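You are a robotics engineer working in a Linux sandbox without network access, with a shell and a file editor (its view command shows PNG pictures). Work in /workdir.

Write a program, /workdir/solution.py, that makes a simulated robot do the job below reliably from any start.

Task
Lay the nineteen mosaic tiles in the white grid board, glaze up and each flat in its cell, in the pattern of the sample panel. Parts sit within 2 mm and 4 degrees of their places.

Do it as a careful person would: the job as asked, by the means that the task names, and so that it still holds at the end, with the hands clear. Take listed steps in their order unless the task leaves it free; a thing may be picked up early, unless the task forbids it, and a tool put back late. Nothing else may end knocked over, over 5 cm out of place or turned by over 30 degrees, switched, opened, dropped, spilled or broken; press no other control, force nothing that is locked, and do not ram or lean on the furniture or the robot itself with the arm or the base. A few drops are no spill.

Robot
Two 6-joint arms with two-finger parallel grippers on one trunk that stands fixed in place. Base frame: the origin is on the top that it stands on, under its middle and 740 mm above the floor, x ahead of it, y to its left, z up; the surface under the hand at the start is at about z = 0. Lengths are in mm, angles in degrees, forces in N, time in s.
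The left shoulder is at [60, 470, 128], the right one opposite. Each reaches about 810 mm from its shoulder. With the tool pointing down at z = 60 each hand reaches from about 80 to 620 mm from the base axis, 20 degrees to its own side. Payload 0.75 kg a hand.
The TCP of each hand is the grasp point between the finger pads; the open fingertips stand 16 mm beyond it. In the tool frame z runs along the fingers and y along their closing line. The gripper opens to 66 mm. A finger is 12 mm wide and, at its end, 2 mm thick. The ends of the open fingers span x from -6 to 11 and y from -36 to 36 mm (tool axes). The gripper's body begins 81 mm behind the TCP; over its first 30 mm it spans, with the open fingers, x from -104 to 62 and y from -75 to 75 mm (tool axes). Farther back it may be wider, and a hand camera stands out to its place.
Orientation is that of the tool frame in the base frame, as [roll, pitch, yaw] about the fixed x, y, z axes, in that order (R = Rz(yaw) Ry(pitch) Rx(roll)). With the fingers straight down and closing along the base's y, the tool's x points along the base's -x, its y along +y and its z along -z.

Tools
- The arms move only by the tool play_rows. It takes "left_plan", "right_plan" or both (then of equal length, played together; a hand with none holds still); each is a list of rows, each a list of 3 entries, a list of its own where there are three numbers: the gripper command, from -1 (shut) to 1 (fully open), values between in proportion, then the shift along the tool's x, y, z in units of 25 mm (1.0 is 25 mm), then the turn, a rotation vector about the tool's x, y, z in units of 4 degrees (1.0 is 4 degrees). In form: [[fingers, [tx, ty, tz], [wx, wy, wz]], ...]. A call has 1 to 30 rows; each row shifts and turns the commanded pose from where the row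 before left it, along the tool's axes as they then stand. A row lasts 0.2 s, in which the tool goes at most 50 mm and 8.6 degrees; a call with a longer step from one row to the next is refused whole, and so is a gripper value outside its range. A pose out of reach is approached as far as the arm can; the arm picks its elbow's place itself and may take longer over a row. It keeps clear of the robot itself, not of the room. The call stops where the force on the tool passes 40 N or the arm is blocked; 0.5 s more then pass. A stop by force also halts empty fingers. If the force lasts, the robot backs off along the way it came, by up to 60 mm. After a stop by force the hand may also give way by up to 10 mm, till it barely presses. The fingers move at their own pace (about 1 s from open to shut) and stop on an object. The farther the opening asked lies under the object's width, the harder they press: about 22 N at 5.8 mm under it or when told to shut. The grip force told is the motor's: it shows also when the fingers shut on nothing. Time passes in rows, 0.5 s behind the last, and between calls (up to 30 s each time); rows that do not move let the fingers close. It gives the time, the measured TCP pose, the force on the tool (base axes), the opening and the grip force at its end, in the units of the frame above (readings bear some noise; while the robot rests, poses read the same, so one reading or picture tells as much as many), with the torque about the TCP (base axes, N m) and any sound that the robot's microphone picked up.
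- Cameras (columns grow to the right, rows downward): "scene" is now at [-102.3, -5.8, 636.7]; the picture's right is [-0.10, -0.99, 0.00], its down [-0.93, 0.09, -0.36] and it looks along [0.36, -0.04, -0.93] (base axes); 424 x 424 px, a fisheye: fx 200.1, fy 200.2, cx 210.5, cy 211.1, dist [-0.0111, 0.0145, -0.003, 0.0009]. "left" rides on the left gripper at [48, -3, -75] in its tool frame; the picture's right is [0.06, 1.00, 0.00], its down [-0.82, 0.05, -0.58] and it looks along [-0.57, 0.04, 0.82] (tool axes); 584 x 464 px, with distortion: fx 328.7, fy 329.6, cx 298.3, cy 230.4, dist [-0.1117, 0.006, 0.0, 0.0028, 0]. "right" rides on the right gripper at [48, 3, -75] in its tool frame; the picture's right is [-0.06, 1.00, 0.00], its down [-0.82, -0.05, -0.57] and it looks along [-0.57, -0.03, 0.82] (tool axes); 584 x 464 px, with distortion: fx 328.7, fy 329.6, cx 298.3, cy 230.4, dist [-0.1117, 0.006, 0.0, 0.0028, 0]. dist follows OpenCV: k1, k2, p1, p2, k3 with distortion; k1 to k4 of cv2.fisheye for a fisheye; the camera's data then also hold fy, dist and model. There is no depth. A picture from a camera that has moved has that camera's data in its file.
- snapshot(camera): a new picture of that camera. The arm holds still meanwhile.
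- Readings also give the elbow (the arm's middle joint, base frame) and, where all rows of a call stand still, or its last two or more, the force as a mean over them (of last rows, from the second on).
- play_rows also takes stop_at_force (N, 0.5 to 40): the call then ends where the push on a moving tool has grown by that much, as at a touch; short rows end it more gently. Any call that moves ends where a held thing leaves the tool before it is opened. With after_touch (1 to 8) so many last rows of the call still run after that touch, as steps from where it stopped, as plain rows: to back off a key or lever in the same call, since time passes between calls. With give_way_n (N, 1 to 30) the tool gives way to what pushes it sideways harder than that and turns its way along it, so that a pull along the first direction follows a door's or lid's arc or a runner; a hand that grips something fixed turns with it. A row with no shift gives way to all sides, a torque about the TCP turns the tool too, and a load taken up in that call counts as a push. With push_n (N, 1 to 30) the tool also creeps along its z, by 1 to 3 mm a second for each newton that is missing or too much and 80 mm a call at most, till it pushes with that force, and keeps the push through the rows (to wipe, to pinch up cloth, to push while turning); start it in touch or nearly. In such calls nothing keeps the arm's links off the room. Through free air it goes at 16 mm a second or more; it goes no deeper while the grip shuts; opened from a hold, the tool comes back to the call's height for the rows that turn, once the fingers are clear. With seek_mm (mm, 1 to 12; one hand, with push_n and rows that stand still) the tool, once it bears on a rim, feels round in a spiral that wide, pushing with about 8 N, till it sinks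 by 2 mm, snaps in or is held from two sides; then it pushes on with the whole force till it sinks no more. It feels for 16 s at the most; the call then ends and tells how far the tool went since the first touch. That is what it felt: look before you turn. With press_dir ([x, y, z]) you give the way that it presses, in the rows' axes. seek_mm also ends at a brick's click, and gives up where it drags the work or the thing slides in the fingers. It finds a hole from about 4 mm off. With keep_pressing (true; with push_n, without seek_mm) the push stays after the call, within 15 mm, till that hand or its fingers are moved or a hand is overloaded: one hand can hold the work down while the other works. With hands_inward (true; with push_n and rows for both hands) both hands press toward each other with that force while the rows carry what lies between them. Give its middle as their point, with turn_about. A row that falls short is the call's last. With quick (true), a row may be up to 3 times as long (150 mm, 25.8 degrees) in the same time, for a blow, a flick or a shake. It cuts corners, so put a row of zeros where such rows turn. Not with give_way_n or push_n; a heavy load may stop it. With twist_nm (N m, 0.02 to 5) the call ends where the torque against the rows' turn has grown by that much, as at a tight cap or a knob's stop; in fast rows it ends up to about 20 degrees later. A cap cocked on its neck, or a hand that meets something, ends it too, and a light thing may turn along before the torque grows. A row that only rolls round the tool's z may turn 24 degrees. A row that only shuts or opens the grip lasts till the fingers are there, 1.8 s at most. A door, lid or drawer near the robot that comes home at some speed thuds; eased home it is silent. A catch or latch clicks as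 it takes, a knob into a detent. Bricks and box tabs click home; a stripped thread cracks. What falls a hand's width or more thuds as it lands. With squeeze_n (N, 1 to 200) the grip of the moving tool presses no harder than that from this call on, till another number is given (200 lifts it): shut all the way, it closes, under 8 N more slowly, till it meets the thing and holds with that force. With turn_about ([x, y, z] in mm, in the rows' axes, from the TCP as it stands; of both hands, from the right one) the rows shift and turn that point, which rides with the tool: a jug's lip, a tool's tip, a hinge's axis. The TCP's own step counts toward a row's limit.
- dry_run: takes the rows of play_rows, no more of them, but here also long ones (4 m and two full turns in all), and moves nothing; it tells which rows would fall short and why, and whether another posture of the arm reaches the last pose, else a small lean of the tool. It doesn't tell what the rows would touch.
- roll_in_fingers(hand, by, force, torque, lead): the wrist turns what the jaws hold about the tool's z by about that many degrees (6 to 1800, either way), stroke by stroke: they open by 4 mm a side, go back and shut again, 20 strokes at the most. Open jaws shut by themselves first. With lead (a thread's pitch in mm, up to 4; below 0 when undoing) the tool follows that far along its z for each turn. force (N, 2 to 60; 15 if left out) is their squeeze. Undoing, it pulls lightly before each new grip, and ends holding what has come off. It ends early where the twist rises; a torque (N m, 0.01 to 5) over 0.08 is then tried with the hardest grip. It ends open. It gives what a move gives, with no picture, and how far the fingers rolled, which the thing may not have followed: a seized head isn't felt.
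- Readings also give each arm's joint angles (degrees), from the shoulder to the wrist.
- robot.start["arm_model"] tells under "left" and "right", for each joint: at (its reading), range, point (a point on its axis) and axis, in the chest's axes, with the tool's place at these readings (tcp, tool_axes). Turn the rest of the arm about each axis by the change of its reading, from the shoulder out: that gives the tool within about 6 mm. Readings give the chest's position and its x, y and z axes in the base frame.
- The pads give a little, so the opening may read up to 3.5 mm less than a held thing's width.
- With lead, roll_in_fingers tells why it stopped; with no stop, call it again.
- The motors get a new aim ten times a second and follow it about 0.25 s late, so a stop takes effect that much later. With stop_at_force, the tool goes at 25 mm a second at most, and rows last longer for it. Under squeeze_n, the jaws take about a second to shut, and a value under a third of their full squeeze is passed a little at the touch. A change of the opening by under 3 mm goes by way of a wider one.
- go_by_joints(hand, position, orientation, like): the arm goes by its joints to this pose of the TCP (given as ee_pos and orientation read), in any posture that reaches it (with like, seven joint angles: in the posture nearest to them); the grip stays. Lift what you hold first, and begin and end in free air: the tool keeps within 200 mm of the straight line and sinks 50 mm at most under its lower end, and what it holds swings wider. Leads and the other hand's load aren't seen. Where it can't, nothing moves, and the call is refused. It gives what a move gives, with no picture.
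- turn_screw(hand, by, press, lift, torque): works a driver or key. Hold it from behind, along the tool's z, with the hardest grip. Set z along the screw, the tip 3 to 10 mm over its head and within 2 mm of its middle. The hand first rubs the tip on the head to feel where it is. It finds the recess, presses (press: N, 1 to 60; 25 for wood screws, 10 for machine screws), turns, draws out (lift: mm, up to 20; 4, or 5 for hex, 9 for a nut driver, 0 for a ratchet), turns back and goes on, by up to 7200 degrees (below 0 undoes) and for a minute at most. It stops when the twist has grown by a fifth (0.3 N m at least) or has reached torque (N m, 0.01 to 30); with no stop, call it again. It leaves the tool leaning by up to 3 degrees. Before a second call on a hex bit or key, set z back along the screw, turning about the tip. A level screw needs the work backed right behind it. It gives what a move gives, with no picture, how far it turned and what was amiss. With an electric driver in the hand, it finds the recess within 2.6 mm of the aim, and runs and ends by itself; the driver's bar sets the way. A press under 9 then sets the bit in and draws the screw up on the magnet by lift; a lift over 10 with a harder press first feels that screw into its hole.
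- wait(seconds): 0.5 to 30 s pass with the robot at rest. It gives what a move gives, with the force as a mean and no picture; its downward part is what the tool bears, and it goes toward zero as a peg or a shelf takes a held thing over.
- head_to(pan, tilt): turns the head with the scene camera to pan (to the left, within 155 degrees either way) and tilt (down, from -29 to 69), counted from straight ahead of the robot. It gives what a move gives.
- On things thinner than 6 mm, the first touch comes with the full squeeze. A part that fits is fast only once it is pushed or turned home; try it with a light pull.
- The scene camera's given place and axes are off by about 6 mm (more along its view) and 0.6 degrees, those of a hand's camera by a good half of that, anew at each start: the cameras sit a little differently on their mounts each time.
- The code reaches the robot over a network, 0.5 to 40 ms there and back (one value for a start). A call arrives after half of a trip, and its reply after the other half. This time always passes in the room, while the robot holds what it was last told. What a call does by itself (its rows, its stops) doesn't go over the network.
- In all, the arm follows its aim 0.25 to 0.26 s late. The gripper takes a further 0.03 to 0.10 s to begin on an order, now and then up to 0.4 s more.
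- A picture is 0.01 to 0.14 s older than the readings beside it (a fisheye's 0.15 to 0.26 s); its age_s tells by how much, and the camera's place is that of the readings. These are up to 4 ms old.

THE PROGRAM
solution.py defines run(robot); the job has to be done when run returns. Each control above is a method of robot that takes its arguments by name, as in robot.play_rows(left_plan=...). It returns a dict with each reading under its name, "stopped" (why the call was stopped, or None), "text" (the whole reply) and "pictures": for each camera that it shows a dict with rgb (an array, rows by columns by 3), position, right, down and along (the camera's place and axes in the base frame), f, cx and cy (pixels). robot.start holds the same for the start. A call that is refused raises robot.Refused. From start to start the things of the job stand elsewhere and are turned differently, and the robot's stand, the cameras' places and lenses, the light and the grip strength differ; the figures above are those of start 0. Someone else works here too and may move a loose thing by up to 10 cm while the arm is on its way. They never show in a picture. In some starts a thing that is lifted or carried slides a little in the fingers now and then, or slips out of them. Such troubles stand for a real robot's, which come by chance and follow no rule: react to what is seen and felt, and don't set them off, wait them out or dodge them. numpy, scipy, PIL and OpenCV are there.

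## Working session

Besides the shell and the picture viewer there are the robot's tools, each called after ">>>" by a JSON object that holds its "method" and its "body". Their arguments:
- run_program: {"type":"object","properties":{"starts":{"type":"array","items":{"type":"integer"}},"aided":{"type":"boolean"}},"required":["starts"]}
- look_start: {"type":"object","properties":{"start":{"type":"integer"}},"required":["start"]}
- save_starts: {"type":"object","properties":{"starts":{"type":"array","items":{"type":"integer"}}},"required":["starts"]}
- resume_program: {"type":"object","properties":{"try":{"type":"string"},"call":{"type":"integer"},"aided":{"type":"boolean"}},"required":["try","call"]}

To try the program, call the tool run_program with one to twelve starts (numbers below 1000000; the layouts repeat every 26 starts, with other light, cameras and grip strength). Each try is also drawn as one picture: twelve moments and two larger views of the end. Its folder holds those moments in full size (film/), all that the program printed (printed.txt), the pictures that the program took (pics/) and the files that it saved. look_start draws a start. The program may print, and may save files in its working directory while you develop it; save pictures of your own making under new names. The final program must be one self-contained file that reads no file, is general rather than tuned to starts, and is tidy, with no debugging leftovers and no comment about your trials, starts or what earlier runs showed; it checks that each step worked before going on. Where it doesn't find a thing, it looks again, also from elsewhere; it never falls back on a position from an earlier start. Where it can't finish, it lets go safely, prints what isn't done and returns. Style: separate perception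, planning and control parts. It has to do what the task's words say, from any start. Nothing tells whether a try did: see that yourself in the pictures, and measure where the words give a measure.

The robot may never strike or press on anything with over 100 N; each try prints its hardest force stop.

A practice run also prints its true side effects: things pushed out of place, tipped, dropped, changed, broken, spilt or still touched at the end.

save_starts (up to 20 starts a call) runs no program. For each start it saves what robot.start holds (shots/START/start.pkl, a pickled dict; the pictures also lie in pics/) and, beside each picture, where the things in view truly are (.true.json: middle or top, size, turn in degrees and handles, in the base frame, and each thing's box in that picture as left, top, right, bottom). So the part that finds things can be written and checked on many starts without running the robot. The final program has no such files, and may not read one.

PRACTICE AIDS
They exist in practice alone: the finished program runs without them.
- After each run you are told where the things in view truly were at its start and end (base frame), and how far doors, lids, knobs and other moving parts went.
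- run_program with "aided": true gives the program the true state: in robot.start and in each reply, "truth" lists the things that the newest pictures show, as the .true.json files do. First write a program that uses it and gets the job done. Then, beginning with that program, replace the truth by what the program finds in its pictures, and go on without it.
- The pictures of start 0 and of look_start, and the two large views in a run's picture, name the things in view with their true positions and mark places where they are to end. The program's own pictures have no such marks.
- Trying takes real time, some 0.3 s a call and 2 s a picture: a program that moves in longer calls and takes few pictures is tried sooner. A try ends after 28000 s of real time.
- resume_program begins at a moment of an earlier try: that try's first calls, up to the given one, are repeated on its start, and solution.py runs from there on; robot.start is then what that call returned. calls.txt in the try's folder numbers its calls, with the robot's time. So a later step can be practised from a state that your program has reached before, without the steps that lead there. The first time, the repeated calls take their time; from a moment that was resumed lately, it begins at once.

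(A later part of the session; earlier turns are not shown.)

```bash
cd /workdir && cat src/c_planning.py src/d_control.py
```

```text
# ======================================================================
# Planning
# ======================================================================

GRIP_DEPTH = 5.5                  # of the fingertips under a tile's top
PITCHES = np.array([0, 10, -10, 20, -20, 30, -30]) * DEG
CARRY_HEIGHT = 60.0               # of the fingertips over the table
LOOK_BACK = 75.0
RELAY_COST = 7.0
RELAY_SPOTS = [shift(x, y, TILE_THICKNESS) for x in (-121, 121) for y in (-109, 109)]

HAND_BOX = np.array([[-104, -75, -150], [70, 75, -78]])
HAND_POINTS = np.array([*itertools.product(*HAND_BOX.T), *itertools.product((-45, 45), (-45, 45), (-215,)),
                        (75, -22, -62), (75, 22, -62)])
FINGER_POINTS = np.array([(4, -38, 16), (4, 38, 16), (0, -58, -30), (0, 58, -30)])


def box_distance(points, box):
    beyond = np.maximum(box[0] - points, points - box[1])
    return np.linalg.norm(np.maximum(beyond, 0), axis=1) + np.minimum(beyond.max(1), 0)


def hexagon_distance(points, frame):
    return (apply(inverse(frame), points) @ FLATS.T).max(1) - TILE_RADIUS


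def grip(flat, pitch):
    """The tool's pose, in a tile's frame, for a grip across a pair of flat sides."""
    return tool_down(-GRIP_DEPTH * UP, (flat * 60 - 90) * DEG, pitch) @ pose(-FINGERTIP)


def at_height(tool, height):
    return shift(z=height - apply(tool, FINGERTIP)[2]) @ tool


def lifted(tool):
    return at_height(tool, max(CARRY_HEIGHT, apply(tool, FINGERTIP)[2]))


@dataclass
class Move:
    cost: float
    side: str
    tile: Tile
    flat: int
    pitch: float
    cell: int = None              # None where the tile goes to a relay spot
    spot: np.ndarray = None       # where it goes, in the board's frame


class Planner:
    """Chooses grips, poses and paths that the arms reach and that keep them clear of the room."""

    def __init__(self, kinematics, panel):
        self.kinematics, self.panel = kinematics, panel
        shoulders = np.array([kin.shoulder for kin in kinematics.values()])
        self.fence = np.array([[-300, shoulders[:, 1].min() - 135], [panel[0, 3] + 70, shoulders[:, 1].max() + 135]])
        posts = [(0, 0, z, 50) for z in range(0, 420, 35)]
        posts += [(x, y, z, 78) for x, y, _ in shoulders for z in range(0, 180, 35)]
        posts += [(*apply(panel, (x, y, 0)), 6) for x in PANEL_BOX[:, 0] for y in np.linspace(*PANEL_BOX[:, 1], 14)]
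        self.posts = np.array(posts, float)

    def widen(self, place):
        """A thing that lies somewhere shows that there is room for a hand round it."""
        self.fence = np.array([np.minimum(self.fence[0], place[:2] - 112), np.maximum(self.fence[1], place[:2] + 112)])

    def clearance(self, kin, q, tool):
        hand = apply(tool, HAND_POINTS)
        points = np.r_[hand, apply(tool, FINGER_POINTS)]
        elbow = kin.elbow(q)[:2]
        return min(hand[:, 2].min() - 32,
                   np.min([points[:, :2] - self.fence[0], self.fence[1] - points[:, :2]]),
                   np.min([elbow - self.fence[0], self.fence[1] - elbow]) - 40,
                   box_distance(apply(inverse(self.panel), points), PANEL_BOX).min(),
                   (box_distance(apply(inverse(tool), self.posts[:, :3]), HAND_BOX) - self.posts[:, 3]).min())

    def strain(self, side, *tools):
        """How awkward the worst of these poses is; infinite if one is out of reach or collides."""
        kin, worst = self.kinematics[side], 0.0
        for tool in tools:
            q = kin.joints(tool)
            leeway = kin.leeway(q)
            clearance = self.clearance(kin, q, tool) if leeway > 0 else -1
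            if clearance < 0:
                return np.inf
            worst = max(worst, (max(35 - clearance, 0) / 16) ** 2 + max(1 - leeway / (14 * DEG), 0) ** 2 * 2)
        return worst

    def route(self, side, start, end, step=32):
        """Poses, one a row, that lead from start to end, drawing the hand in or out where needed."""
        kin, best = self.kinematics[side], (-np.inf, None)
        height = max(apply(t, FINGERTIP)[2] for t in (start, end))
        for radius in (None, 520, 440, 360, 290):
            stops = [start, end]
            if radius:
                stops[1:1] = [at_height(kin.from_polar(polar[0], radius, 0, polar[3]) @ turn(1, np.pi), min(height, 150))
                              for polar in map(kin.polar, stops)]
            poses = [tool for a, b in zip(stops, stops[1:]) for tool in kin.sweep(a, b, step)]
            joints = [kin.joints(tool) for tool in [start] + poses]
            room = [self.clearance(kin, q, tool) for q, tool in zip(joints, [start] + poses)]
            leeway = [kin.leeway(q) for q in joints]
            if min(leeway) < min(leeway[0], leeway[-1], 0) - 2 * DEG:
                continue
            spare = min(room) - min(room[0], room[-1], 20)
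            if spare > -3:
                return poses
            if spare > best[0] and min(room) > -8:
                best = spare, poses
        return best[1]

    def viewpoint(self, side, target, distance, swing=0.0):
        """A tool pose from which the hand camera looks down at a target, or None."""
        kin, best = self.kinematics[side], (np.inf, None)
        azimuth = np.arctan2(*(target - kin.shoulder)[1::-1])
        for yaw, pitch in itertools.product((0, 25, -25, 60, -60, 100, -100), (20, 10, 0, -10, -20)):
            tool = tool_down(target, azimuth + swing + yaw * DEG, pitch * DEG)
            tool = tool @ shift(0.44 * distance - 48, 0, 75 - 0.9 * distance)
            cost = abs(yaw) / 50 + (20 - pitch) / 12
            if cost < best[0] and apply(tool, FINGERTIP)[2] > CARRY_HEIGHT - 1:
                cost += self.strain(side, tool)
                best = (cost, tool) if cost < best[0] else best
        return best[1]

    def calibration_poses(self, side, board, count=6):
        """Varied poses from which a hand's camera sees the board; the first has the widest view."""
        kin = self.kinematics[side]
        toward = unit((kin.shoulder - board[:3, 3]) * [1, 1, 0])
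        first = self.viewpoint(side, board[:3, 3] + 40 * toward, 300)
        options = []
        for out, across, yaw, pitch, distance in itertools.product(
                (-20, 40, 80), (-60, 60), (-140, -70, 0, 70, 140), (-15, 0, 22), (190, 270)):
            target = board[:3, 3] + out * toward + across * np.cross(UP, toward)
            tool = tool_down(target, np.arctan2(-toward[1], -toward[0]) + yaw * DEG, pitch * DEG)
            tool = tool @ shift(0.5 * distance - 48, 0, 75 - 0.866 * distance)
            if apply(tool, FINGERTIP)[2] > CARRY_HEIGHT + 15 and self.strain(side, tool) < 0.5:
                options.append(tool)
        chosen = [] if first is None else [first]
        weights = np.array([3, 2, 2, 2, 2, 0.6])
        while options and len(chosen) < count:
            gaps = [min((np.linalg.norm((kin.joints(a) - kin.joints(b)) * weights) for b in chosen), default=0)
                    for a in options]
            chosen.append(options.pop(int(np.argmax(gaps))))
        return chosen[:1] + sorted(chosen[1:], key=lambda tool: kin.joints(tool)[5])

    def pick_cost(self, side, tile, flat, pitch, others):
        tool = tile.frame @ grip(flat, pitch)
        cost = self.strain(side, tool, tool @ shift(z=-LOOK_BACK), lifted(tool))
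        if np.isinf(cost):
            return cost
        tips = apply(tool, [FINGERTIP + [x, y, 0] for x in (-6, 6) for y in (-38, -30, 30, 38)])
        blocked = any(hexagon_distance(tips, other).min() < 2 and other[2, 3] > tips[:, 2].min() - 2 for other in others)
        clutter = tile.clutter[[flat, (flat + 3) % 6]].max() * (tilt_of(tile.frame) < LEANING and tile.place[2] < 21)
        failures = sum(abs(axis @ tool[:3, 1]) > 0.9 for axis in tile.setbacks)
        return cost + 12 * blocked + 6 * clutter + 8 * failures + 2 * abs(tool[2, 1]) + (tilt_of(tool) / (25 * DEG)) ** 2

    def best_pick(self, side, tile, pitch, others):
        """Cost and flat side of the best grip on a tile at this pitch."""
        near = [f for f in others if f is not tile.frame and np.linalg.norm(f[:2, 3] - tile.place[:2]) < 80]
        return min((self.pick_cost(side, tile, flat, pitch, near), flat) for flat in range(6))

    def best_drop(self, side, place, held, others):
        """Cost and turn of the best way to lay a held tile at a place."""
        options = []
        for k in range(6):
            tool = place @ turn(2, k * 60 * DEG) @ inverse(held)
            cost = self.strain(side, tool, lifted(tool))
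            beside = apply(tool, [FINGERTIP + [0, y, 0] for y in (-42, 42)])
            neighbours = sum(np.linalg.norm(beside[:, :2] - other[:2, 3], axis=1).min() < 32 for other in others)
            options.append((cost + 0.6 * neighbours + abs(self.kinematics[side].joints(tool)[5]) / 8, k * 60 * DEG))
        return min(options)

    def ways(self, tiles, place, others):
        """The moves that bring one of the tiles straight to a place."""
        for side, pitch in itertools.product(SIDES, PITCHES):
            drop = self.best_drop(side, place, inverse(grip(0, pitch)), others)[0]
            drop += (pitch / ((14 if pitch < 0 else 18) * DEG)) ** 2
            for tile in tiles if drop < np.inf else ():
                cost, flat = self.best_pick(side, tile, pitch, others)
                if cost < np.inf:
                    yield Move(cost + drop + 2 * len(tile.setbacks) - tile.place[1] / 400, side, tile, flat, pitch)

    def free_spots(self, board, others):
        return [spot for spot in RELAY_SPOTS
                if all(np.linalg.norm((board @ spot)[:2, 3] - other[:2, 3]) > 62 for other in others)]

    def moves_to(self, cell, board, candidates, others):
        """Moves that bring one of the candidates to a cell, or, where no arm reaches both well,
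        to a corner of the board from which the other arm can go on."""
        place = board @ seat(cell)
        moves = [replace(move, cell=cell, spot=seat(cell)) for move in self.ways(candidates, place, others)]
        if candidates and min((move.cost for move in moves), default=np.inf) > RELAY_COST:
            for spot in self.free_spots(board, others):
                relayed = Tile(board @ spot, candidates[0].colour, 0, np.zeros(6))
                onward = min((move.cost for move in self.ways([relayed], place, others)), default=np.inf)
                if onward < np.inf:
                    moves += [replace(move, cost=move.cost + onward + RELAY_COST, spot=spot)
                              for move in self.ways(candidates, relayed.frame, others)]
        return moves

    def next_move(self, board, wanted, tiles, laid):
        """The next move: tiles that lie astray on the cells go first, then the board is filled
        from left to right. wanted maps open cells to colours."""
        others = [tile.frame for tile in tiles] + [board @ seat(cell) for cell in laid]
        order = sorted(wanted, key=lambda cell: -(board @ seat(cell))[1, 3])
        covering = {cell: [tile for tile in tiles if np.linalg.norm((tile.frame - board @ seat(cell))[:2, 3]) < 54]
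                    for cell in range(len(CELLS))}
        strays = [tile for tile in tiles if len(tile.setbacks) < 4 and any(tile in on for on in covering.values())]
        for group in [[tile] for tile in sorted(strays, key=lambda tile: -tile.place[2])] + [tiles]:
            for cell in order:
                fitting = [tile for tile in group if tile.colour == wanted[cell] and covering[cell] in ([], [tile])]
                moves = self.moves_to(cell, board, fitting, others)
                if moves:
                    return min(moves, key=lambda move: move.cost)
            moves = [replace(move, spot=spot) for spot in self.free_spots(board, others) if group is not tiles
                     for move in self.ways(group, board @ spot, others)]
            if moves:
                return min(moves, key=lambda move: move.cost)
        return None


# ======================================================================
# Control
# ======================================================================

class Setback(Exception):
    """A step didn't work; the job goes on from a fresh look."""


class Arm:
    """One arm with its gripper and camera. Poses are true ones: the calibrated errors of the
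    readings, the arm's sag and the friction of its joints are made up for here."""

    FULL_OPENING = 66.0
    JITTER = 0.11 * DEG
    JOINT_SETS = [list(s) for n in range(1, 7) for s in itertools.combinations(range(6), n)]

    def __init__(self, robot, side):
        self.robot, self.side = robot, side
        shoulder = np.add(robot.start["arm_model"][side]["point"][1], robot.start["chest position"])
        self.kin = Kinematics(np.round(shoulder))
        self.take(robot.start)
        self.given_mount = inverse(self.reading) @ View(robot.start["pictures"][side]).camera
        self.mount = self.given_mount
        self.errors = np.zeros(9)
        self.cast = np.ones(3)
        self.aim = self.reading
        self.opening = self.FULL_OPENING
        self.trim = np.zeros((2, 6))
        self.heading = np.zeros(6)

    def take(self, reply):
        rotation = Rotation.from_euler("xyz", reply[self.side + "_orientation"], degrees=True)
        self.reading = pose(reply[self.side + "_ee_pos"], rotation.as_matrix())
        self.width = reply[self.side + "_gripper_width"]

    @property
    def q(self):
        """The joint angles as read."""
        return self.kin.joints(self.reading)

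    @property
    def tool(self):
        return self.kin.forward(self.q + self.kin.error(self.q, self.errors))

    def joints_for(self, tool):
        q = self.kin.joints(tool)
        return q - self.kin.error(q - self.errors[:6], self.errors)

    def look(self):
        view = View(self.robot.snapshot(camera=self.side)["pictures"][self.side])
        self.reading = view.camera @ inverse(self.given_mount)
        view.camera = self.tool @ self.mount
        hide_fingers(view, self.tool, self.width)
        trace('look', self, view)
        return view

    def lead(self, q):
        """How far each joint's aim must lie from q to get there, going the way it is heading."""
        upper, forearm, hand = self.kin.levers(q)
        sag = np.array([0, 5.0 * upper + 5.3 * (forearm + 0.3 * hand) - 1.05, 0.35 + 1.3 * hand, 0, 0, 0])
        friction = np.array([0.2, 0.85 + 1.3 * max(upper, -0.1), 0.48, 0.18, 0.18, 0.18])
        trim = self.trim.mean(0) + self.heading * (self.trim[1] - self.trim[0]) / 2
        return (self.heading * friction - sag) * DEG + trim

    def anchor(self, aim):
        """Goes by the joints to a pose in free air, after which the commanded pose is known for sure."""
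        angles = Rotation.from_matrix(aim[:3, :3]).as_euler("xyz", degrees=True)
        try:
            self.take(self.robot.go_by_joints(hand=self.side, position=aim[:3, 3].tolist(), orientation=angles.tolist()))
            self.aim = aim
        except self.robot.Refused:
            trace('REFUSED', self.side)
            self.aim = self.kin.forward(self.q + self.lead(self.q))

    def play(self, aims):
        rows, fingers = [], 2 * self.opening / self.FULL_OPENING - 1
        for aim in aims:
            origin, step = self.aim, inverse(self.aim) @ aim
            vector = np.r_[step[:3, 3], rotation_vector(step)]
            parts = int(max(np.linalg.norm(vector[:3]) / 48, np.linalg.norm(vector[3:]) / (8.4 * DEG))) + 1
            for k in range(1, parts + 1):
                step = inverse(self.aim) @ origin @ motion(vector * k / parts)
                rows.append([fingers, (step[:3, 3] / 25).tolist(), (rotation_vector(step) / (4 * DEG)).tolist()])
                self.aim = origin @ motion(vector * k / parts)
        for k in range(0, len(rows), 30):
            reply = self.robot.play_rows(**{self.side + "_plan": rows[k:k + 30]})
            self.take(reply)
            trace('reply', reply)
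            if reply["stopped"]:
                self.resync()
                raise Setback(f"the {self.side} arm was stopped: {reply['stopped']}")
        if np.abs(self.kin.joints(self.aim) - self.q - self.lead(self.q)).max() > 4 * DEG:
            self.resync()
            raise Setback(f"the {self.side} arm fell short of its aim")

    def resync(self):
        """After a stop the commanded pose is unknown: rises a little if low, and sets it anew."""
        fingers = 2 * self.opening / self.FULL_OPENING - 1
        rise = np.clip(CARRY_HEIGHT - apply(self.tool, FINGERTIP)[2], 0, 45)
        row = [fingers, (self.reading[2, :3] * rise / 3 / 25).tolist(), [0, 0, 0]]
        self.take(self.robot.play_rows(**{self.side + "_plan": [row] * 3}))
        self.heading, self.trim = np.zeros(6), np.zeros((2, 6))
        self.anchor(self.kin.forward(self.q + self.lead(self.q)))

    def follow(self, poses):
        """Goes through the poses, one a row."""
        start = q = self.q
        aims = []
        for tool in poses:
            following = self.joints_for(tool)
            self.heading = np.where(abs(following - q) > 0.04 * DEG, np.sign(following - q), self.heading)
            q = following
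            aims.append(self.kin.forward(q + self.lead(q)))
        self.play(aims + aims[-1:])
        trace('move', self, start, q, 'follow')

    def glide(self, target, step=8.0):
        """Goes to a nearby pose in a straight line."""
        start = self.tool
        way = difference(target, start)
        count = int(max(np.linalg.norm(way[:3]) / step, np.linalg.norm(way[3:]) / (3 * DEG))) + 1
        self.follow([pose(start[:3, 3] + t * way[:3], motion(t * way)[:3, :3] @ start[:3, :3])
                     for t in np.arange(1, count + 1) / count])

    def settle(self, target, point, tolerance, tries=8):
        """Corrects the pose of a point of the tool with the joints that disturb it least. The tolerance is
        for level offset, height, tilt and yaw; returns the miss that is left, in tolerances."""
        tolerance = np.array(tolerance)[[0, 0, 1, 2, 2, 3]]
        for attempt in range(tries + 1):
            error = difference(target @ point, self.tool @ point) / tolerance
            miss = max(np.hypot(*error[:2]), abs(error[2]), np.hypot(*error[3:5]), abs(error[5]))
            if miss <= 1 or attempt == tries:
                trace('settled', attempt, round(miss, 2), error * tolerance * [1, 1, 1, 57.3, 57.3, 57.3])
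                return miss
            q = self.q
            effect = self.kin.jacobian(self.kin.joints(self.tool), point) / tolerance[:, None]
            best, step = np.inf, None
            for joints in self.JOINT_SETS:
                columns = effect[:, joints]
                change = np.linalg.lstsq(columns, error, rcond=None)[0]
                cost = np.sum((columns @ change - error) ** 2) + np.sum((columns * self.JITTER) ** 2)
                if cost < best:
                    best, step = cost, np.zeros(6)
                    step[joints] = change
            step *= min(1, 4 * DEG / (abs(step).max() + 1e-9))
            self.heading = np.sign(step)
            self.play([self.kin.forward(q + step + self.lead(q + step))])
            trace('move', self, q, q + step, 'settle')
            self.learn(q)

    def learn(self, start):
        """Adjusts the leads of the joints that were just driven to what they showed."""
        miss = self.kin.joints(self.aim) - self.q - self.lead(self.q)
        moved = (self.q - start) * self.heading > 0.05 * DEG
        for j in np.flatnonzero(self.heading):
            if moved[j] or miss[j] * self.heading[j] > 0:
                way = int(self.heading[j] > 0)
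                self.trim[way, j] += 0.4 * miss[j]
                self.trim[1 - way, j] += 0.2 * miss[j]
        self.trim = np.clip(self.trim, -0.8 * DEG, 0.8 * DEG)

    def open_to(self, opening):
        self.opening = opening
        self.play([self.aim])
        trace('opening', opening, self.width)

    @property
    def holds_tile(self):
        return self.opening == 0 and 2 * TILE_RADIUS - 6 < self.width < 2 * TILE_RADIUS + 2.5
```

```bash
cd /workdir && cat src/e_task.py
```

```text
# ======================================================================
# The job
# ======================================================================

RELEASE_GAP = 6.5                 # a tile is let go just over the ribs, which guide it in
RELEASE_OPENING = 2 * TILE_RADIUS + 4.5
HEAD_POSES = ((0, 55), (12, 46), (-12, 64))
TABLE_SPOTS = np.array([(x, y, TILE_LEVEL) for x in range(130, 660, 58) for y in range(-580, 621, 60)], float)


@dataclass
class Load:
    colour: str
    held: np.ndarray              # the tile's pose in the tool's frame
    origin: np.ndarray            # where it was picked up


class Job:
    def __init__(self, robot):
        self.robot = robot
        self.arms = {side: Arm(robot, side) for side in SIDES}
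        self.active = None
        self.planner = self.board = self.pattern = None
        self.tiles = []           # loose tiles
        self.laid = {}            # cell -> colour
        self.unchecked = set()    # cells whose tile hasn't been seen to lie flat
        self.load = None

    # ---------------------------------------------------------------- moving about

    def rest_pose(self, arm):
        x, y, _ = arm.kin.shoulder
        return tool_down((x + 190, y + np.sign(y) * 20, 270), 0)

    def rise(self, arm):
        if apply(arm.tool, FINGERTIP)[2] < CARRY_HEIGHT - 6:
            arm.glide(lifted(arm.tool))

    def travel(self, arm, target):
        self.rise(arm)
        poses = self.planner.route(arm.side, arm.tool, target)
        if poses is None:
            raise Setback(f"no clear way for the {arm.side} arm")
        arm.follow(poses)

    def use(self, side):
        """The arm of that side, with the other one out of its way; None puts both at rest."""
        if self.active not in (None, side):
            arm = self.arms[self.active]
            self.travel(arm, self.rest_pose(arm))
            arm.anchor(arm.aim)
        self.active = side
        return self.arms.get(side)

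    def look_at(self, target, distance, swing=0.0):
        """Points a hand camera at a target, facing by swing away from the arm's line, or with None
        as it faces now; returns the arm and its picture, or None."""
        def remoteness(side):
            return np.linalg.norm(target - self.arms[side].kin.shoulder) - 130 * (side == self.active)

        for side in sorted(SIDES, key=remoteness):
            arm = self.arms[side]
            tool = self.planner.viewpoint(side, target, distance, arm.kin.polar(arm.tool)[3] if swing is None else swing)
            if tool is not None:
                self.travel(self.use(side), tool)
                return arm, arm.look()
        return None

    # ---------------------------------------------------------------- getting to know the place

    def overviews(self):
        for pan, tilt in HEAD_POSES:
            self.robot.head_to(pan=pan, tilt=tilt)
            yield View(self.robot.snapshot(camera="scene")["pictures"]["scene"])

    def read_sample(self):
        for view in self.overviews():
            board, panel = find_board(view, np.arange(0, 180, 2) * DEG), find_panel(view)
            if board is not None and panel is not None:
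                break
        else:
            raise Setback("the grid board or the sample panel can't be seen")
        sample = read_pattern(view, panel)
        twist = np.round((yaw_of(board) - np.arctan2(panel[1, 0], panel[0, 0])) / (60 * DEG)) * 60 * DEG
        self.pattern = {cell: sample[np.linalg.norm(CELLS - spot, axis=1).argmin()]
                        for cell, spot in enumerate(apply(turn(2, twist), CELLS))}
        self.board = board
        self.planner = Planner({side: arm.kin for side, arm in self.arms.items()}, panel)
        trace('sample', ''.join(c[0] for c in sample), board[:3, 3], yaw_of(board) / DEG, panel[:3, 3])

    def find_board_again(self):
        for view in self.overviews():
            board = find_board(view, yaw_of(self.board) + np.arange(-60, 61, 2) * DEG)
            if board is not None:
                trace('board again', board[:3, 3], yaw_of(board) / DEG)
                if np.linalg.norm(board[:3, 3] - self.board[:3, 3]) > 22 or abs(wrap(yaw_of(board) - yaw_of(self.board))) > 4 * DEG:
                    self.board = board
                return
        raise Setback("the grid board can't be seen")

    def calibrate_arms(self):
        sightings, rough = [], self.board
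        for side in SIDES[::-1]:
            arm, offsets, whites = self.use(side), [], []
            for tool in self.planner.calibration_poses(side, self.board):
                self.travel(arm, tool)
                view = arm.look()
                fingers = fit_fingers(view, arm.tool, arm.width)
                if fingers.score > 0.6:
                    offsets.append((inverse(arm.tool) @ fingers.frame)[:3, 3] + (arm.given_mount - arm.mount)[:3, 3])
                    arm.mount = pose(-np.median(offsets, 0)) @ arm.given_mount
                    view.camera, view.hidden[:] = arm.tool @ arm.mount, 0
                    hide_fingers(view, arm.tool, arm.width)
                fit = locate_board(view, self.board, {}, 30 if whites else 80)
                if fit is None or not offsets:
                    continue
                whites.append(np.median([face_colour(view, fit.frame @ pose(cell)) for cell in CELLS
                                         if view.sees(view.project(cell, fit.frame))], 0))
                sightings.append((side, arm.kin, arm.q, inverse(fit.frame) @ arm.tool))
                errors, self.board, misfit = calibrate(sightings, rough)
                for other in self.arms.values():
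                    other.errors = errors[other.side]
                trace('calibrated', side, round(misfit, 1), errors[side] / DEG, self.board[:3, 3], round(yaw_of(self.board) / DEG, 1), offsets[-1])
            if len(whites) < 3 or misfit > 8:
                raise Setback(f"the {side} hand's camera doesn't show the board where it should be")
            arm.cast = np.median(whites, 0) / np.median(whites, 0).mean()

    def prepare(self):
        for arm in self.arms.values():
            arm.anchor(self.rest_pose(arm))
        for attempts_left in (2, 1, 0):
            try:
                self.use(None)
                self.read_sample()
                return self.calibrate_arms()
            except Setback as setback:
                trace('SETBACK', setback)
                if not attempts_left:
                    raise

    # ---------------------------------------------------------------- keeping track of the tiles

    @property
    def wanted(self):
        return {cell: colour for cell, colour in self.pattern.items() if cell not in self.laid}

    @property
    def obstacles(self):
        return [tile.frame for tile in self.tiles] + [self.board @ seat(cell) for cell in self.laid]

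    def missing(self):
        return Counter(self.wanted.values()) - Counter(tile.colour for tile in self.tiles)

    def over_cells(self, place, margin=54):
        return np.linalg.norm(apply(self.board, CELLS)[:, :2] - place[:2], axis=1).min() < margin

    def notice(self, arm, view, around=None):
        """Takes note of the loose tiles in a picture, or of those around a place, and returns them."""
        board = None
        if around is None or self.over_cells(around, 90):
            board = locate_board(view, self.board, self.laid, 10)

        def loose(frame, colour):
            place = frame[:3, 3]
            if around is not None and np.linalg.norm(place[:2] - around[:2]) > 75:
                return False
            if box_distance(apply(inverse(self.planner.panel), [place]), PANEL_BOX)[0] < 10:
                return False
            if self.over_cells(place, 30):
                return board is not None and not belongs_to_board(view, board.frame, self.laid, frame, colour)
            return True

        noticed = []
        for tile in find_tiles(view, arm.cast, loose):
            known = min(self.tiles, key=lambda other: np.linalg.norm(other.place[:2] - tile.place[:2]), default=None)
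            if known is None or np.linalg.norm(known.place[:2] - tile.place[:2]) > 36:
                self.tiles.append(tile)
                known = tile
            elif tile.distance < known.distance + 30 or around is not None:
                vars(known).update(vars(tile), setbacks=known.setbacks)
            self.planner.widen(tile.place)
            noticed.append(known)
            trace('tile', tile)
        return noticed

    def search(self):
        """Looks over the table, and again from other sides, till the tiles for all open cells are known."""
        spots = TABLE_SPOTS[box_distance(apply(inverse(self.planner.panel), TABLE_SPOTS), PANEL_BOX) > 25]
        spots = spots[np.min([np.linalg.norm(spots - arm.kin.shoulder * [1, 1, 0], axis=1) for arm in self.arms.values()], 0) > 115]
        for distance, swing in ((330, 0), (260, 35 * DEG), (260, -35 * DEG)):
            unseen = spots
            while len(unseen) and self.missing():
                hand = self.arms[self.active or SIDES[0]].tool[:3, 3]
                gaps = np.linalg.norm(unseen[:, None] - unseen, axis=2)
                target = unseen[np.argmax((gaps < 0.45 * distance).sum(1) - np.linalg.norm(unseen - hand, axis=1) / 25)]
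                done = np.linalg.norm(unseen - target, axis=1) < 70
                sight = self.look_at(target, distance, swing)
                if sight:
                    arm, view = sight
                    self.notice(arm, view)
                    done |= view.sees(view.project(unseen[:, None] + hexagon(30))).all(1) & (
                        np.linalg.norm(unseen - view.camera[:3, 3], axis=1) < 1.35 * distance)
                unseen = unseen[~done]
            trace('searched', len(self.tiles), dict(self.missing()))
            if not self.missing():
                return
            self.use(None)
            self.find_board_again()

    # ---------------------------------------------------------------- picking and laying

    def take_aim(self, arm, move):
        """Looks at the tile from above its grip; False if it lies otherwise than the plan assumed."""
        tile, before = move.tile, replace(move.tile)
        if arm.opening < arm.FULL_OPENING:
            arm.open_to(arm.FULL_OPENING)
        self.travel(arm, tile.frame @ grip(move.flat, move.pitch) @ shift(z=-LOOK_BACK))
        view = arm.look()
        if tile not in self.notice(arm, view, before.place):
            frame = refit_tile(view, before.frame, tile.colour, 5)
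            if frame is None or self.over_cells(frame[:3, 3], 30):
                self.tiles.remove(tile)
                raise Setback("a tile is no longer where it was")
            vars(tile).update(vars(describe(view, frame, tile.colour)), setbacks=tile.setbacks)
        move.flat = int(np.argmax(FLATS @ tile.frame[:3, :3].T @ arm.tool[:3, 1]))
        cost = self.planner.pick_cost(arm.side, tile, move.flat, move.pitch, [f for f in self.obstacles if f is not tile.frame])
        best = self.planner.best_pick(arm.side, tile, move.pitch, self.obstacles)[0]
        trace('aim', round(cost, 1), round(best, 1), tile.clutter, move.flat)
        return (tile.colour == before.colour and np.linalg.norm(tile.place - before.place) < 25
                and cost < np.inf and (cost < best + 1.5 or before.distance < 220))

    def pick(self, arm, move):
        """Grips and lifts a tile."""
        tile, hold = move.tile, grip(move.flat, move.pitch)
        tips = pose(FINGERTIP)
        tile.setbacks.append(tile.frame[:3, :3] @ FLATS[move.flat])
        for _ in range(3):
            above = tile.frame @ shift(z=GRIP_DEPTH + 13) @ hold
            arm.glide(above, 14)
            frame = refit_tile(arm.look(), tile.frame, tile.colour, 2.5)
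            if frame is None:
                raise Setback("a tile can't be made out from close by")
            tile.frame = frame
            offset = (inverse(frame) @ arm.tool @ tips)[:3, 3]
            trace('near', offset, round(tilt_of(frame) / DEG, 1), frame[:3, 3])
            if np.hypot(*offset[:2]) < 5:
                break
        target = tile.frame @ hold
        arm.glide(tile.frame @ shift(z=3.5) @ hold, 6)
        arm.settle(target, tips, (1.5, 0.7, 1.5 * DEG, 2 * DEG), 6)
        miss = difference(arm.tool @ tips, target @ tips)
        if abs(miss[:3] @ tile.frame[:3, 2]) > 1.8 or np.linalg.norm(miss[:3]) > 4:
            raise Setback("the fingers don't get down beside a tile")
        arm.open_to(0)
        if not arm.holds_tile:
            arm.open_to(arm.FULL_OPENING)
            raise Setback("the fingers didn't close on a tile")
        self.tiles.remove(tile)
        self.load = Load(tile.colour, inverse(hold), tile.frame)
        self.rise(arm)

    def see_load(self, arm, settled=False):
        """Finds the carried tile's pose in the fingers; returns the picture with that tile masked."""
        view = arm.look()
        held = fit_held(view, arm.tool, self.load.held, self.load.colour, settled) if arm.holds_tile else None
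        if held is None:
            raise Setback("the tile in the fingers can't be made out")
        self.load.held = held
        view.hide(TILE_BODY, arm.tool @ held, 4)
        trace('held', arm, held)
        return view

    def see_board(self, view, doubtful=()):
        fit = locate_board(view, self.board, self.laid, 10, doubtful)
        if fit is None:
            self.find_board_again()
            fit = locate_board(view, self.board, self.laid, 40, doubtful)
        if fit is None:
            raise Setback("the board can't be made out from the hand")
        self.board = fit.frame
        trace('board', fit.frame[:3, 3], round(yaw_of(fit.frame) / DEG, 2), round(tilt_of(fit.frame) / DEG, 2))

    def lay(self, arm, spot, exact):
        """Carries the held tile to a spot of the board and lets it go there."""
        self.rise(arm)
        self.see_load(arm)
        cost, twist = self.planner.best_drop(arm.side, self.board @ spot, self.load.held, self.obstacles)
        if np.isinf(cost):
            raise Setback("the place for a tile is out of reach")
        spot = spot @ turn(2, twist) @ shift(z=RELEASE_GAP if exact else 2.5)
        self.travel(arm, lifted(self.board @ spot @ inverse(self.load.held)))
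        low = False
        for attempt in range(8):
            self.see_board(self.see_load(arm, low))
            held = self.load.held
            miss = difference(arm.tool @ held, self.board @ spot)
            aside, low = np.hypot(*miss[:2]), False
            trace('lay', attempt, miss * [1, 1, 1, 57.3, 57.3, 57.3])
            slack = (1 + 0.1 * attempt) if exact else 2.5
            if aside + 10 * abs(miss[5]) < 0.75 * slack and abs(miss[2]) < slack and np.hypot(*miss[3:5]) < 2.5 * DEG:
                trace('RELEASE', miss * [1, 1, 1, 57.3, 57.3, 57.3])
                return self.let_go(arm)
            target = self.board @ spot @ inverse(held)
            if aside > 30 or self.planner.strain(arm.side, target) == np.inf:
                raise Setback("the board is no longer where it was")
            if aside > 4 or np.linalg.norm(miss[3:]) > 6 * DEG:
                if miss[2] < 10:
                    arm.glide(shift(z=12) @ arm.tool, 6)
                arm.glide(shift(z=16) @ target)
                arm.settle(shift(z=16) @ target, held, (1.5, 2.0, 1.5 * DEG, 1.5 * DEG), 3)
                continue
            if miss[2] > 6:
                arm.glide(shift(z=3) @ target, 7)
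            arm.settle(target, held, (0.45, 0.8, 1.3 * DEG, 0.8 * DEG), 6)
            low = True
        raise Setback("a tile doesn't come to rest over its place")

    def let_go(self, arm):
        arm.open_to(RELEASE_OPENING)
        self.load = None

    def withdraw(self, arm):
        arm.glide(shift(z=14) @ arm.tool, 5)
        arm.opening = arm.FULL_OPENING
        arm.glide(lifted(shift(z=8) @ arm.tool))

    def put_back(self, arm):
        """Sets the held tile down where it was picked up."""
        origin, colour = self.load.origin, self.load.colour
        target = origin @ shift(z=1.5) @ inverse(self.load.held)
        target = min((origin @ turn(2, k * 60 * DEG) @ inverse(origin) @ target for k in range(6)),
                     key=lambda tool: self.planner.strain(arm.side, tool, lifted(tool)))
        self.travel(arm, lifted(target))
        arm.glide(shift(z=4) @ target)
        arm.settle(target, self.load.held, (2.0, 1.0, 3 * DEG, 3 * DEG), 4)
        self.let_go(arm)
        self.tiles.append(Tile(origin, colour, np.inf, np.zeros(6), [np.zeros(3)]))
        self.withdraw(arm)

    def deliver(self, arm, move):
        """Brings the held tile to the move's place, or failing that back to where it lay."""
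        colour = self.load.colour
        for _ in range(3):
            try:
                self.lay(arm, move.spot, move.cell is not None)
                break
            except Setback as setback:
                trace('SETBACK', setback)
                if not arm.holds_tile:
                    raise Setback("a tile slipped out of the fingers") from setback
        else:
            self.put_back(arm)
            raise Setback("a tile couldn't be brought to its place")
        if move.cell is None:
            self.tiles.append(Tile(self.board @ move.spot, colour, np.inf, np.zeros(6)))
        else:
            self.laid[move.cell] = colour
            self.unchecked.add(move.cell)
        self.withdraw(arm)
        if move.cell is None:
            self.notice(arm, arm.look(), self.tiles[-1].place)

    # ---------------------------------------------------------------- checking and mending

    def look_down(self, cell, distance):
        sight = self.look_at((self.board @ seat(cell))[:3, 3], distance, None)
        if sight is None:
            raise Setback("a cell can't be looked at")
        self.see_board(sight[1], self.unchecked)
        return sight

    def nudge(self, arm, cell, offset):
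        """Rests the shut fingers on a tile that has caught on a rib, and draws it into its cell."""
        place = self.board @ seat(cell)
        way = -unit((place @ offset - place)[:3, 3] * [1, 1, 0]) * (np.hypot(*offset[:2, 3]) + 2.5)
        touch = min((tool_down((place @ offset)[:3, 3], yaw_of(arm.tool) + k * 30 * DEG, pitch) @ pose(-FINGERTIP)
                     for k in (0, 1, -1, 2, -2, 3, -3) for pitch in PITCHES[:5]),
                    key=lambda tool: self.planner.strain(arm.side, tool, lifted(tool)) + tilt_of(tool))
        arm.open_to(0)
        self.travel(arm, lifted(touch))
        arm.glide(shift(z=6) @ touch)
        arm.settle(shift(z=4) @ touch, pose(FINGERTIP), (2.0, 1.5, 3 * DEG, 5 * DEG), 2)
        arm.follow([pose(way * share) @ shift(z=-depth) @ touch
                    for share, depth in ((0, 0), (0, 3), (0, 5), (0, 5), (0.3, 5), (0.6, 5), (1, 5), (1, 5))])
        trace('nudged', way, difference(arm.tool, touch)[:3])
        arm.glide(shift(z=12) @ arm.tool, 5)
        arm.opening = arm.FULL_OPENING
        arm.glide(lifted(shift(z=8) @ arm.tool))

    def bed_in(self, cell):
        """Makes sure that a tile lies flat in its cell; one that won't counts as loose again."""
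        for attempt in range(4):
            arm, view = self.look_down(cell, 150)
            offset = seating(view, self.board, cell, self.laid[cell])
            trace('seating', cell, self.laid[cell], offset, self)
            if offset is not None and is_seated(offset, 1.1 + 0.1 * attempt):
                return self.unchecked.remove(cell)
            if offset is None or attempt == 3:
                break
            self.nudge(arm, cell, offset)
        self.unchecked.remove(cell)
        del self.laid[cell]
        self.notice(arm, view)
        raise Setback("a tile doesn't lie flat in its cell")

    def recover(self):
        """After a setback: looks for a tile that has left the fingers, and gets the hand clear."""
        arm = self.arms[self.active or SIDES[0]]
        if self.load and arm.holds_tile:
            return self.put_back(arm)
        lost, self.load = self.load, None
        self.rise(arm)
        if arm.opening < arm.FULL_OPENING:
            arm.open_to(arm.FULL_OPENING)
        sight = lost and self.look_at(np.r_[arm.tool[:2, 3], TILE_LEVEL], 260, None)
        if sight:
            self.notice(*sight)

    # ---------------------------------------------------------------- the whole

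    def step(self):
        if self.unchecked:
            return self.bed_in(min(self.unchecked))
        if self.missing():
            self.search()
        move = self.planner.next_move(self.board, self.wanted, self.tiles, self.laid)
        if move is None:
            raise Setback("no tile can be brought to an open cell")
        trace('MOVE', len(self.laid), move.side, move.tile.colour, move.tile.place, 'tilt', round(tilt_of(move.tile.frame) / DEG), 'pitch', round(move.pitch / DEG), 'cell', move.cell, 'cost', round(move.cost, 1))
        arm = self.use(move.side)
        if self.take_aim(arm, move):
            self.pick(arm, move)
            self.deliver(arm, move)

    def work(self):
        self.prepare()
        setbacks, upset = 0, False
        while (self.wanted or self.unchecked) and setbacks < 10:
            try:
                self.recover() if upset else self.step()
                upset = False
            except Setback as setback:
                trace('SETBACK', setback)
                setbacks, upset = setbacks + 1, True
        self.use(None)


def run(robot):
    job = Job(robot)
    try:
        job.work()
    except Setback as setback:
        print(setback)
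    trace('end', job)
```

```bash
cd /workdir && cat dev/logger.py dev/lib.py dev/show.py dev/exp6.py dev/exp5.py; ls dev runs runs/011_start20 | head -120
```

```text
import pickle, time, traceback
_out=open('out.txt','w'); _t0=time.time()
np.set_printoptions(suppress=True,linewidth=220,precision=1)
LOG=dict(moves=[],looks=[],truth=[],texts=[]); _calls=[0]; _truth=[None]
def say(*a):
    _out.write(f'[{_calls[0]}] '+' '.join(str(x) for x in a)+'\n'); _out.flush()
def trace(tag,*a):
    if tag=='move':
        s,start,wanted,kind=a
        LOG['moves'].append(dict(call=_calls[0],side=s.side,tag=kind,start=start,wanted=wanted,q=s.q,aim=s.kin.joints(s.aim),heading=s.heading.copy(),trim=s.trim.copy()))
    elif tag=='look':
        s,v=a; j=_job[0]
        LOG['looks'].append(dict(call=_calls[0],side=s.side,camera=v.camera.copy(),tool=s.tool,reading=s.reading,width=s.width,opening=s.opening,cast=s.cast,truth=_truth[0],board=j.board,laid=dict(j.laid),notes=[],lens=dict(f=v.focal[0],fy=v.focal[1],cx=v.centre[0],cy=v.centre[1],dist=v.distortion),png=cv2.imencode('.png',v.rgb.astype(np.uint8))[1].tobytes()))
    elif tag=='reply':
        t=a[0]['text']
        if a[0]['stopped'] or 'short' in t or 'sound' in t or 'heard' in t: say('TEXT',' | '.join(l for l in t.split('\n') if not l.startswith(('left_','right_','chest','head','t:')))[:400])
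    elif tag=='tile':
        t=a[0]; best=''
        if _truth[0]:
            T=[x for x in _truth[0] if x['name']=='mosaic tile']
            if T:
                x=min(T,key=lambda x:np.linalg.norm(t.place-x['centre'])); best=f"err {(t.frame@shift(z=-5.25))[:3,3]-x['centre']} true tilt {x['tilt']}"
        say('  tile',t.colour,t.place,round(tilt_of(t.frame)/DEG),'d',round(t.distance),best)
    elif tag=='held':
        s,h=a; p=apply(inverse(h),FINGERTIP)
        LOG['looks'][-1]['held']=h
        say('  held tips',p,'pitch',round(np.arctan2(h[0,2],-h[2,2])/DEG,1),'roll',round(h[1,2]/DEG,1),'yaw',round(wrap(np.arctan2(h[1,1],h[1,0]),60*DEG)/DEG,1),'w',s.width)
    elif tag=='seating':
        cell,colour,off,j=a; tr=''
        LOG['looks'][-1]['seating']=(cell,colour,off,j.board.copy())
        if _truth[0]:
            T=[x for x in _truth[0] if x['name']=='mosaic tile']; p=(j.board@seat(cell))[:3,3]
            if T:
                x=min(T,key=lambda x:np.linalg.norm(p-x['centre'])); tr=f"true {x['centre']} tilt {x['tilt']}"
        say('SEATING',cell,colour,None if off is None else f'{off[:3,3]} {rotation_vector(off)/DEG}',tr)
    elif tag=='end':
        say('END',len(a[0].laid),round(time.time()-_t0),'s real',round(time.process_time()),'s cpu')
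    else:
        if LOG['looks']: LOG['looks'][-1]['notes'].append((tag,[x if not isinstance(x,Exception) else str(x) for x in a]))
        say(('' if tag.isupper() else '  ')+tag,*a)
class _Robot:
    def __init__(s,r): s._r=r
    def __getattr__(s,k):
        f=getattr(s._r,k)
        if k in('start','Refused'): return f
        def g(**kw):
            r=f(**kw); _calls[0]+=1
            if k=='snapshot': _truth[0]=r.get('truth')
            return r
        return g
_job=[None]; _init=Job.__init__
def _ji(self,r): _job[0]=self; _init(self,r)
Job.__init__=_ji
_run=run
def run(robot):
    try: _run(_Robot(robot))
    except Exception: say('CRASH',traceback.format_exc()); raise
    finally: pickle.dump(LOG,open('log.pkl','wb'))
import pickle,sys,glob,os,time
sys.path.insert(0,'dev'); from mont import mont
def trace(*a): pass
for f in sorted(glob.glob('src/[abc]*.py')): exec(compile(open(f).read(),f,'exec'))
np.set_printoptions(suppress=True,linewidth=200,precision=2)
def toolof(r,h): return pose(r[h+'_ee_pos'],Rotation.from_euler('xyz',r[h+'_orientation'],degrees=True).as_matrix())
def draw(view,fits,scale=1,gamma=.75,crop=None,mask=True):
    im=(255*(view.rgb[...,::-1]/255)**gamma).astype(np.uint8)
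    im=cv2.resize(im,None,fx=scale,fy=scale,interpolation=cv2.INTER_CUBIC)
    if mask:
        cs,_=cv2.findContours(cv2.resize(view.hidden,None,fx=scale,fy=scale,interpolation=0),cv2.RETR_LIST,cv2.CHAIN_APPROX_NONE); cv2.drawContours(im,cs,-1,(255,0,255),1)
    for f in fits:
        if f is None or not len(f.edges): continue
        for p,s in zip(view.project(f.edges.inner,f.frame),f.support):
            cv2.circle(im,tuple(np.round(((p+.5)*scale-.5)*16).astype(int).tolist()),20,(0,int(255*s),int(255*(1-s))) ,-1,cv2.LINE_AA,4)
    if crop is not None: im=im[int(crop[1]*scale):int(crop[3]*scale),int(crop[0]*scale):int(crop[2]*scale)]
    return im
import json
def load(run):
    return pickle.load(open(f'runs/{run}/log.pkl','rb'))
def view_of(run,x):
    if 'png' in x:
        j=dict(x['lens'],rgb=cv2.imdecode(np.frombuffer(x['png'],np.uint8),1),position=np.zeros(3),right=[1,0,0],down=[0,1,0],along=[0,0,1]); v=View(j,1.0 if x.get('balanced') else x['cast']); v.camera=x['camera'].copy(); hide_fingers(v,x['tool'],x['width']); return v
    b=f"runs/{run}/pics/{x['call']:03d}_{x['side']}"; j=json.load(open(b+'.json')); j=j.get('camera',j) if isinstance(j.get('camera'),dict) else j
    j['rgb']=cv2.imread(b+'.png')[...,::-1]; v=View(j); v.camera=x['camera'].copy(); hide_fingers(v,x['tool'],x['width']); return v
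def look(L,call): return [x for x in L['looks'] if x['call']==call][0]
exec(open('dev/lib.py').read())
# show.py scale cols run:call ...
sc=float(sys.argv[1]); cols=int(sys.argv[2]); ims=[]; labs=[]; C={}
for a in sys.argv[3:]:
    if ':' in a: run,a=a.split(':')
    if run not in C: C[run]=load(run)
    x=min(C[run]['looks'],key=lambda x:abs(x['call']-int(a))); ims.append(draw(view_of(run,x),[],1,mask=False)); labs.append(f"{run[4:]}:{x['call']}")
mont(ims,'v/a.png',cols,sc,labs)
_lay=Job.lay; _rng=np.random.default_rng(5); _n=[0]
def _lay2(self,arm,spot,exact):
    if exact:
        r=[0,1.2,1.7,2.2,2.8,3.6][_n[0]%6]; _n[0]+=1; a=_rng.uniform(0,6.28)
        say('OFFSET',r,np.array([r*np.cos(a),r*np.sin(a)]))
        spot=spot@shift(r*np.cos(a),r*np.sin(a))
    return _lay(self,arm,spot,exact)
Job.lay=_lay2
def _run(robot):
    robot.start=pickle.load(open('/workdir/shots/1/start.pkl','rb'))
    job=Job(robot); job.arms['left'].take(robot.wait(seconds=.5)); arm=job.arms['left']; job.active='left'
    arm.errors=np.array([1.1,-.6,.1,-1.9,.8,-.6,.7,0,.3])*DEG; arm.mount=shift(-.9,1.1,.9)@arm.given_mount
    job.board=shift(312.8,93.8,17.5)@turn(2,90.2*DEG); job.laid={18:'green',17:'blue'}
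    job.planner=Planner({s:a.kin for s,a in job.arms.items()},shift(554,91)@PANEL)
    arm.resync()
    for target,yaw,pitch,d in (((361,176,26),-60,-30,125),((313,176,20),-60,-32,125),((313,176,20),-30,-32,125),((361,176,26),-30,-32,125),((361,176,26),-60,0,110),((361,176,26),-30,20,110),((259,410,25),-1,-34,120),((259,410,25),-31,-34,120)):
        T=tool_down(target,yaw*DEG,pitch*DEG)@shift(.72*d-48 if 0 else -8,0,-16-(d-100))
        T=tool_down(target,yaw*DEG,pitch*DEG)@shift(d*np.sin(45*DEG if pitch<-10 else 25*DEG)-48,0,75-d*np.cos(45*DEG if pitch<-10 else 25*DEG))
        tip=apply(T,FINGERTIP)[2]
        if tip<40: T=at_height(T,40)
        say(T[:3,3],tip,arm.kin.leeway(arm.kin.joints(T))/DEG,apply(T,HAND_POINTS)[:,2].min())
        if arm.kin.leeway(arm.kin.joints(T))<0: continue
        job.travel(arm,shift(z=30)@T); arm.glide(T); v=arm.look(); locate_board(v,job.board,job.laid,10,[15]); arm.glide(shift(z=30)@T)
dev:
base0.py
build.sh
cal.pkl
exp4.py
exp5.py
exp6.py
exp7.py
fr.pkl
geo0.py
kin0.py
lib.py
logger.py
mont.py
plot.py
seat.pkl
show.py
t1.py
t10.py
t11.py
t12.py
t13.py
t14.py
t15.py
t16.py
t17.py
t18.py
t19.py
t2.py
t20.py
t21.py
t22.py
t23.py
t24.py
t25.py
t26.py
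t27.py
t28.py
t29.py
t3.py
t30.py
t4.py
t5.py
t6.py
t7.py
t8.py
t9.py

runs:
002_start1
004_start0
005_start0
005_start1
005_start10
006_start1
007_start1
007_start14
007_start20
007_start25
008_start1
008_start20
009_start1
010_start1
011_start1
011_start20
011_start3
011_start7
012_start1
012_start3
012_start7

runs/011_start20:
calls.txt
film
film.png
log.pkl
out.txt
pics
printed.txt
solution.py
```

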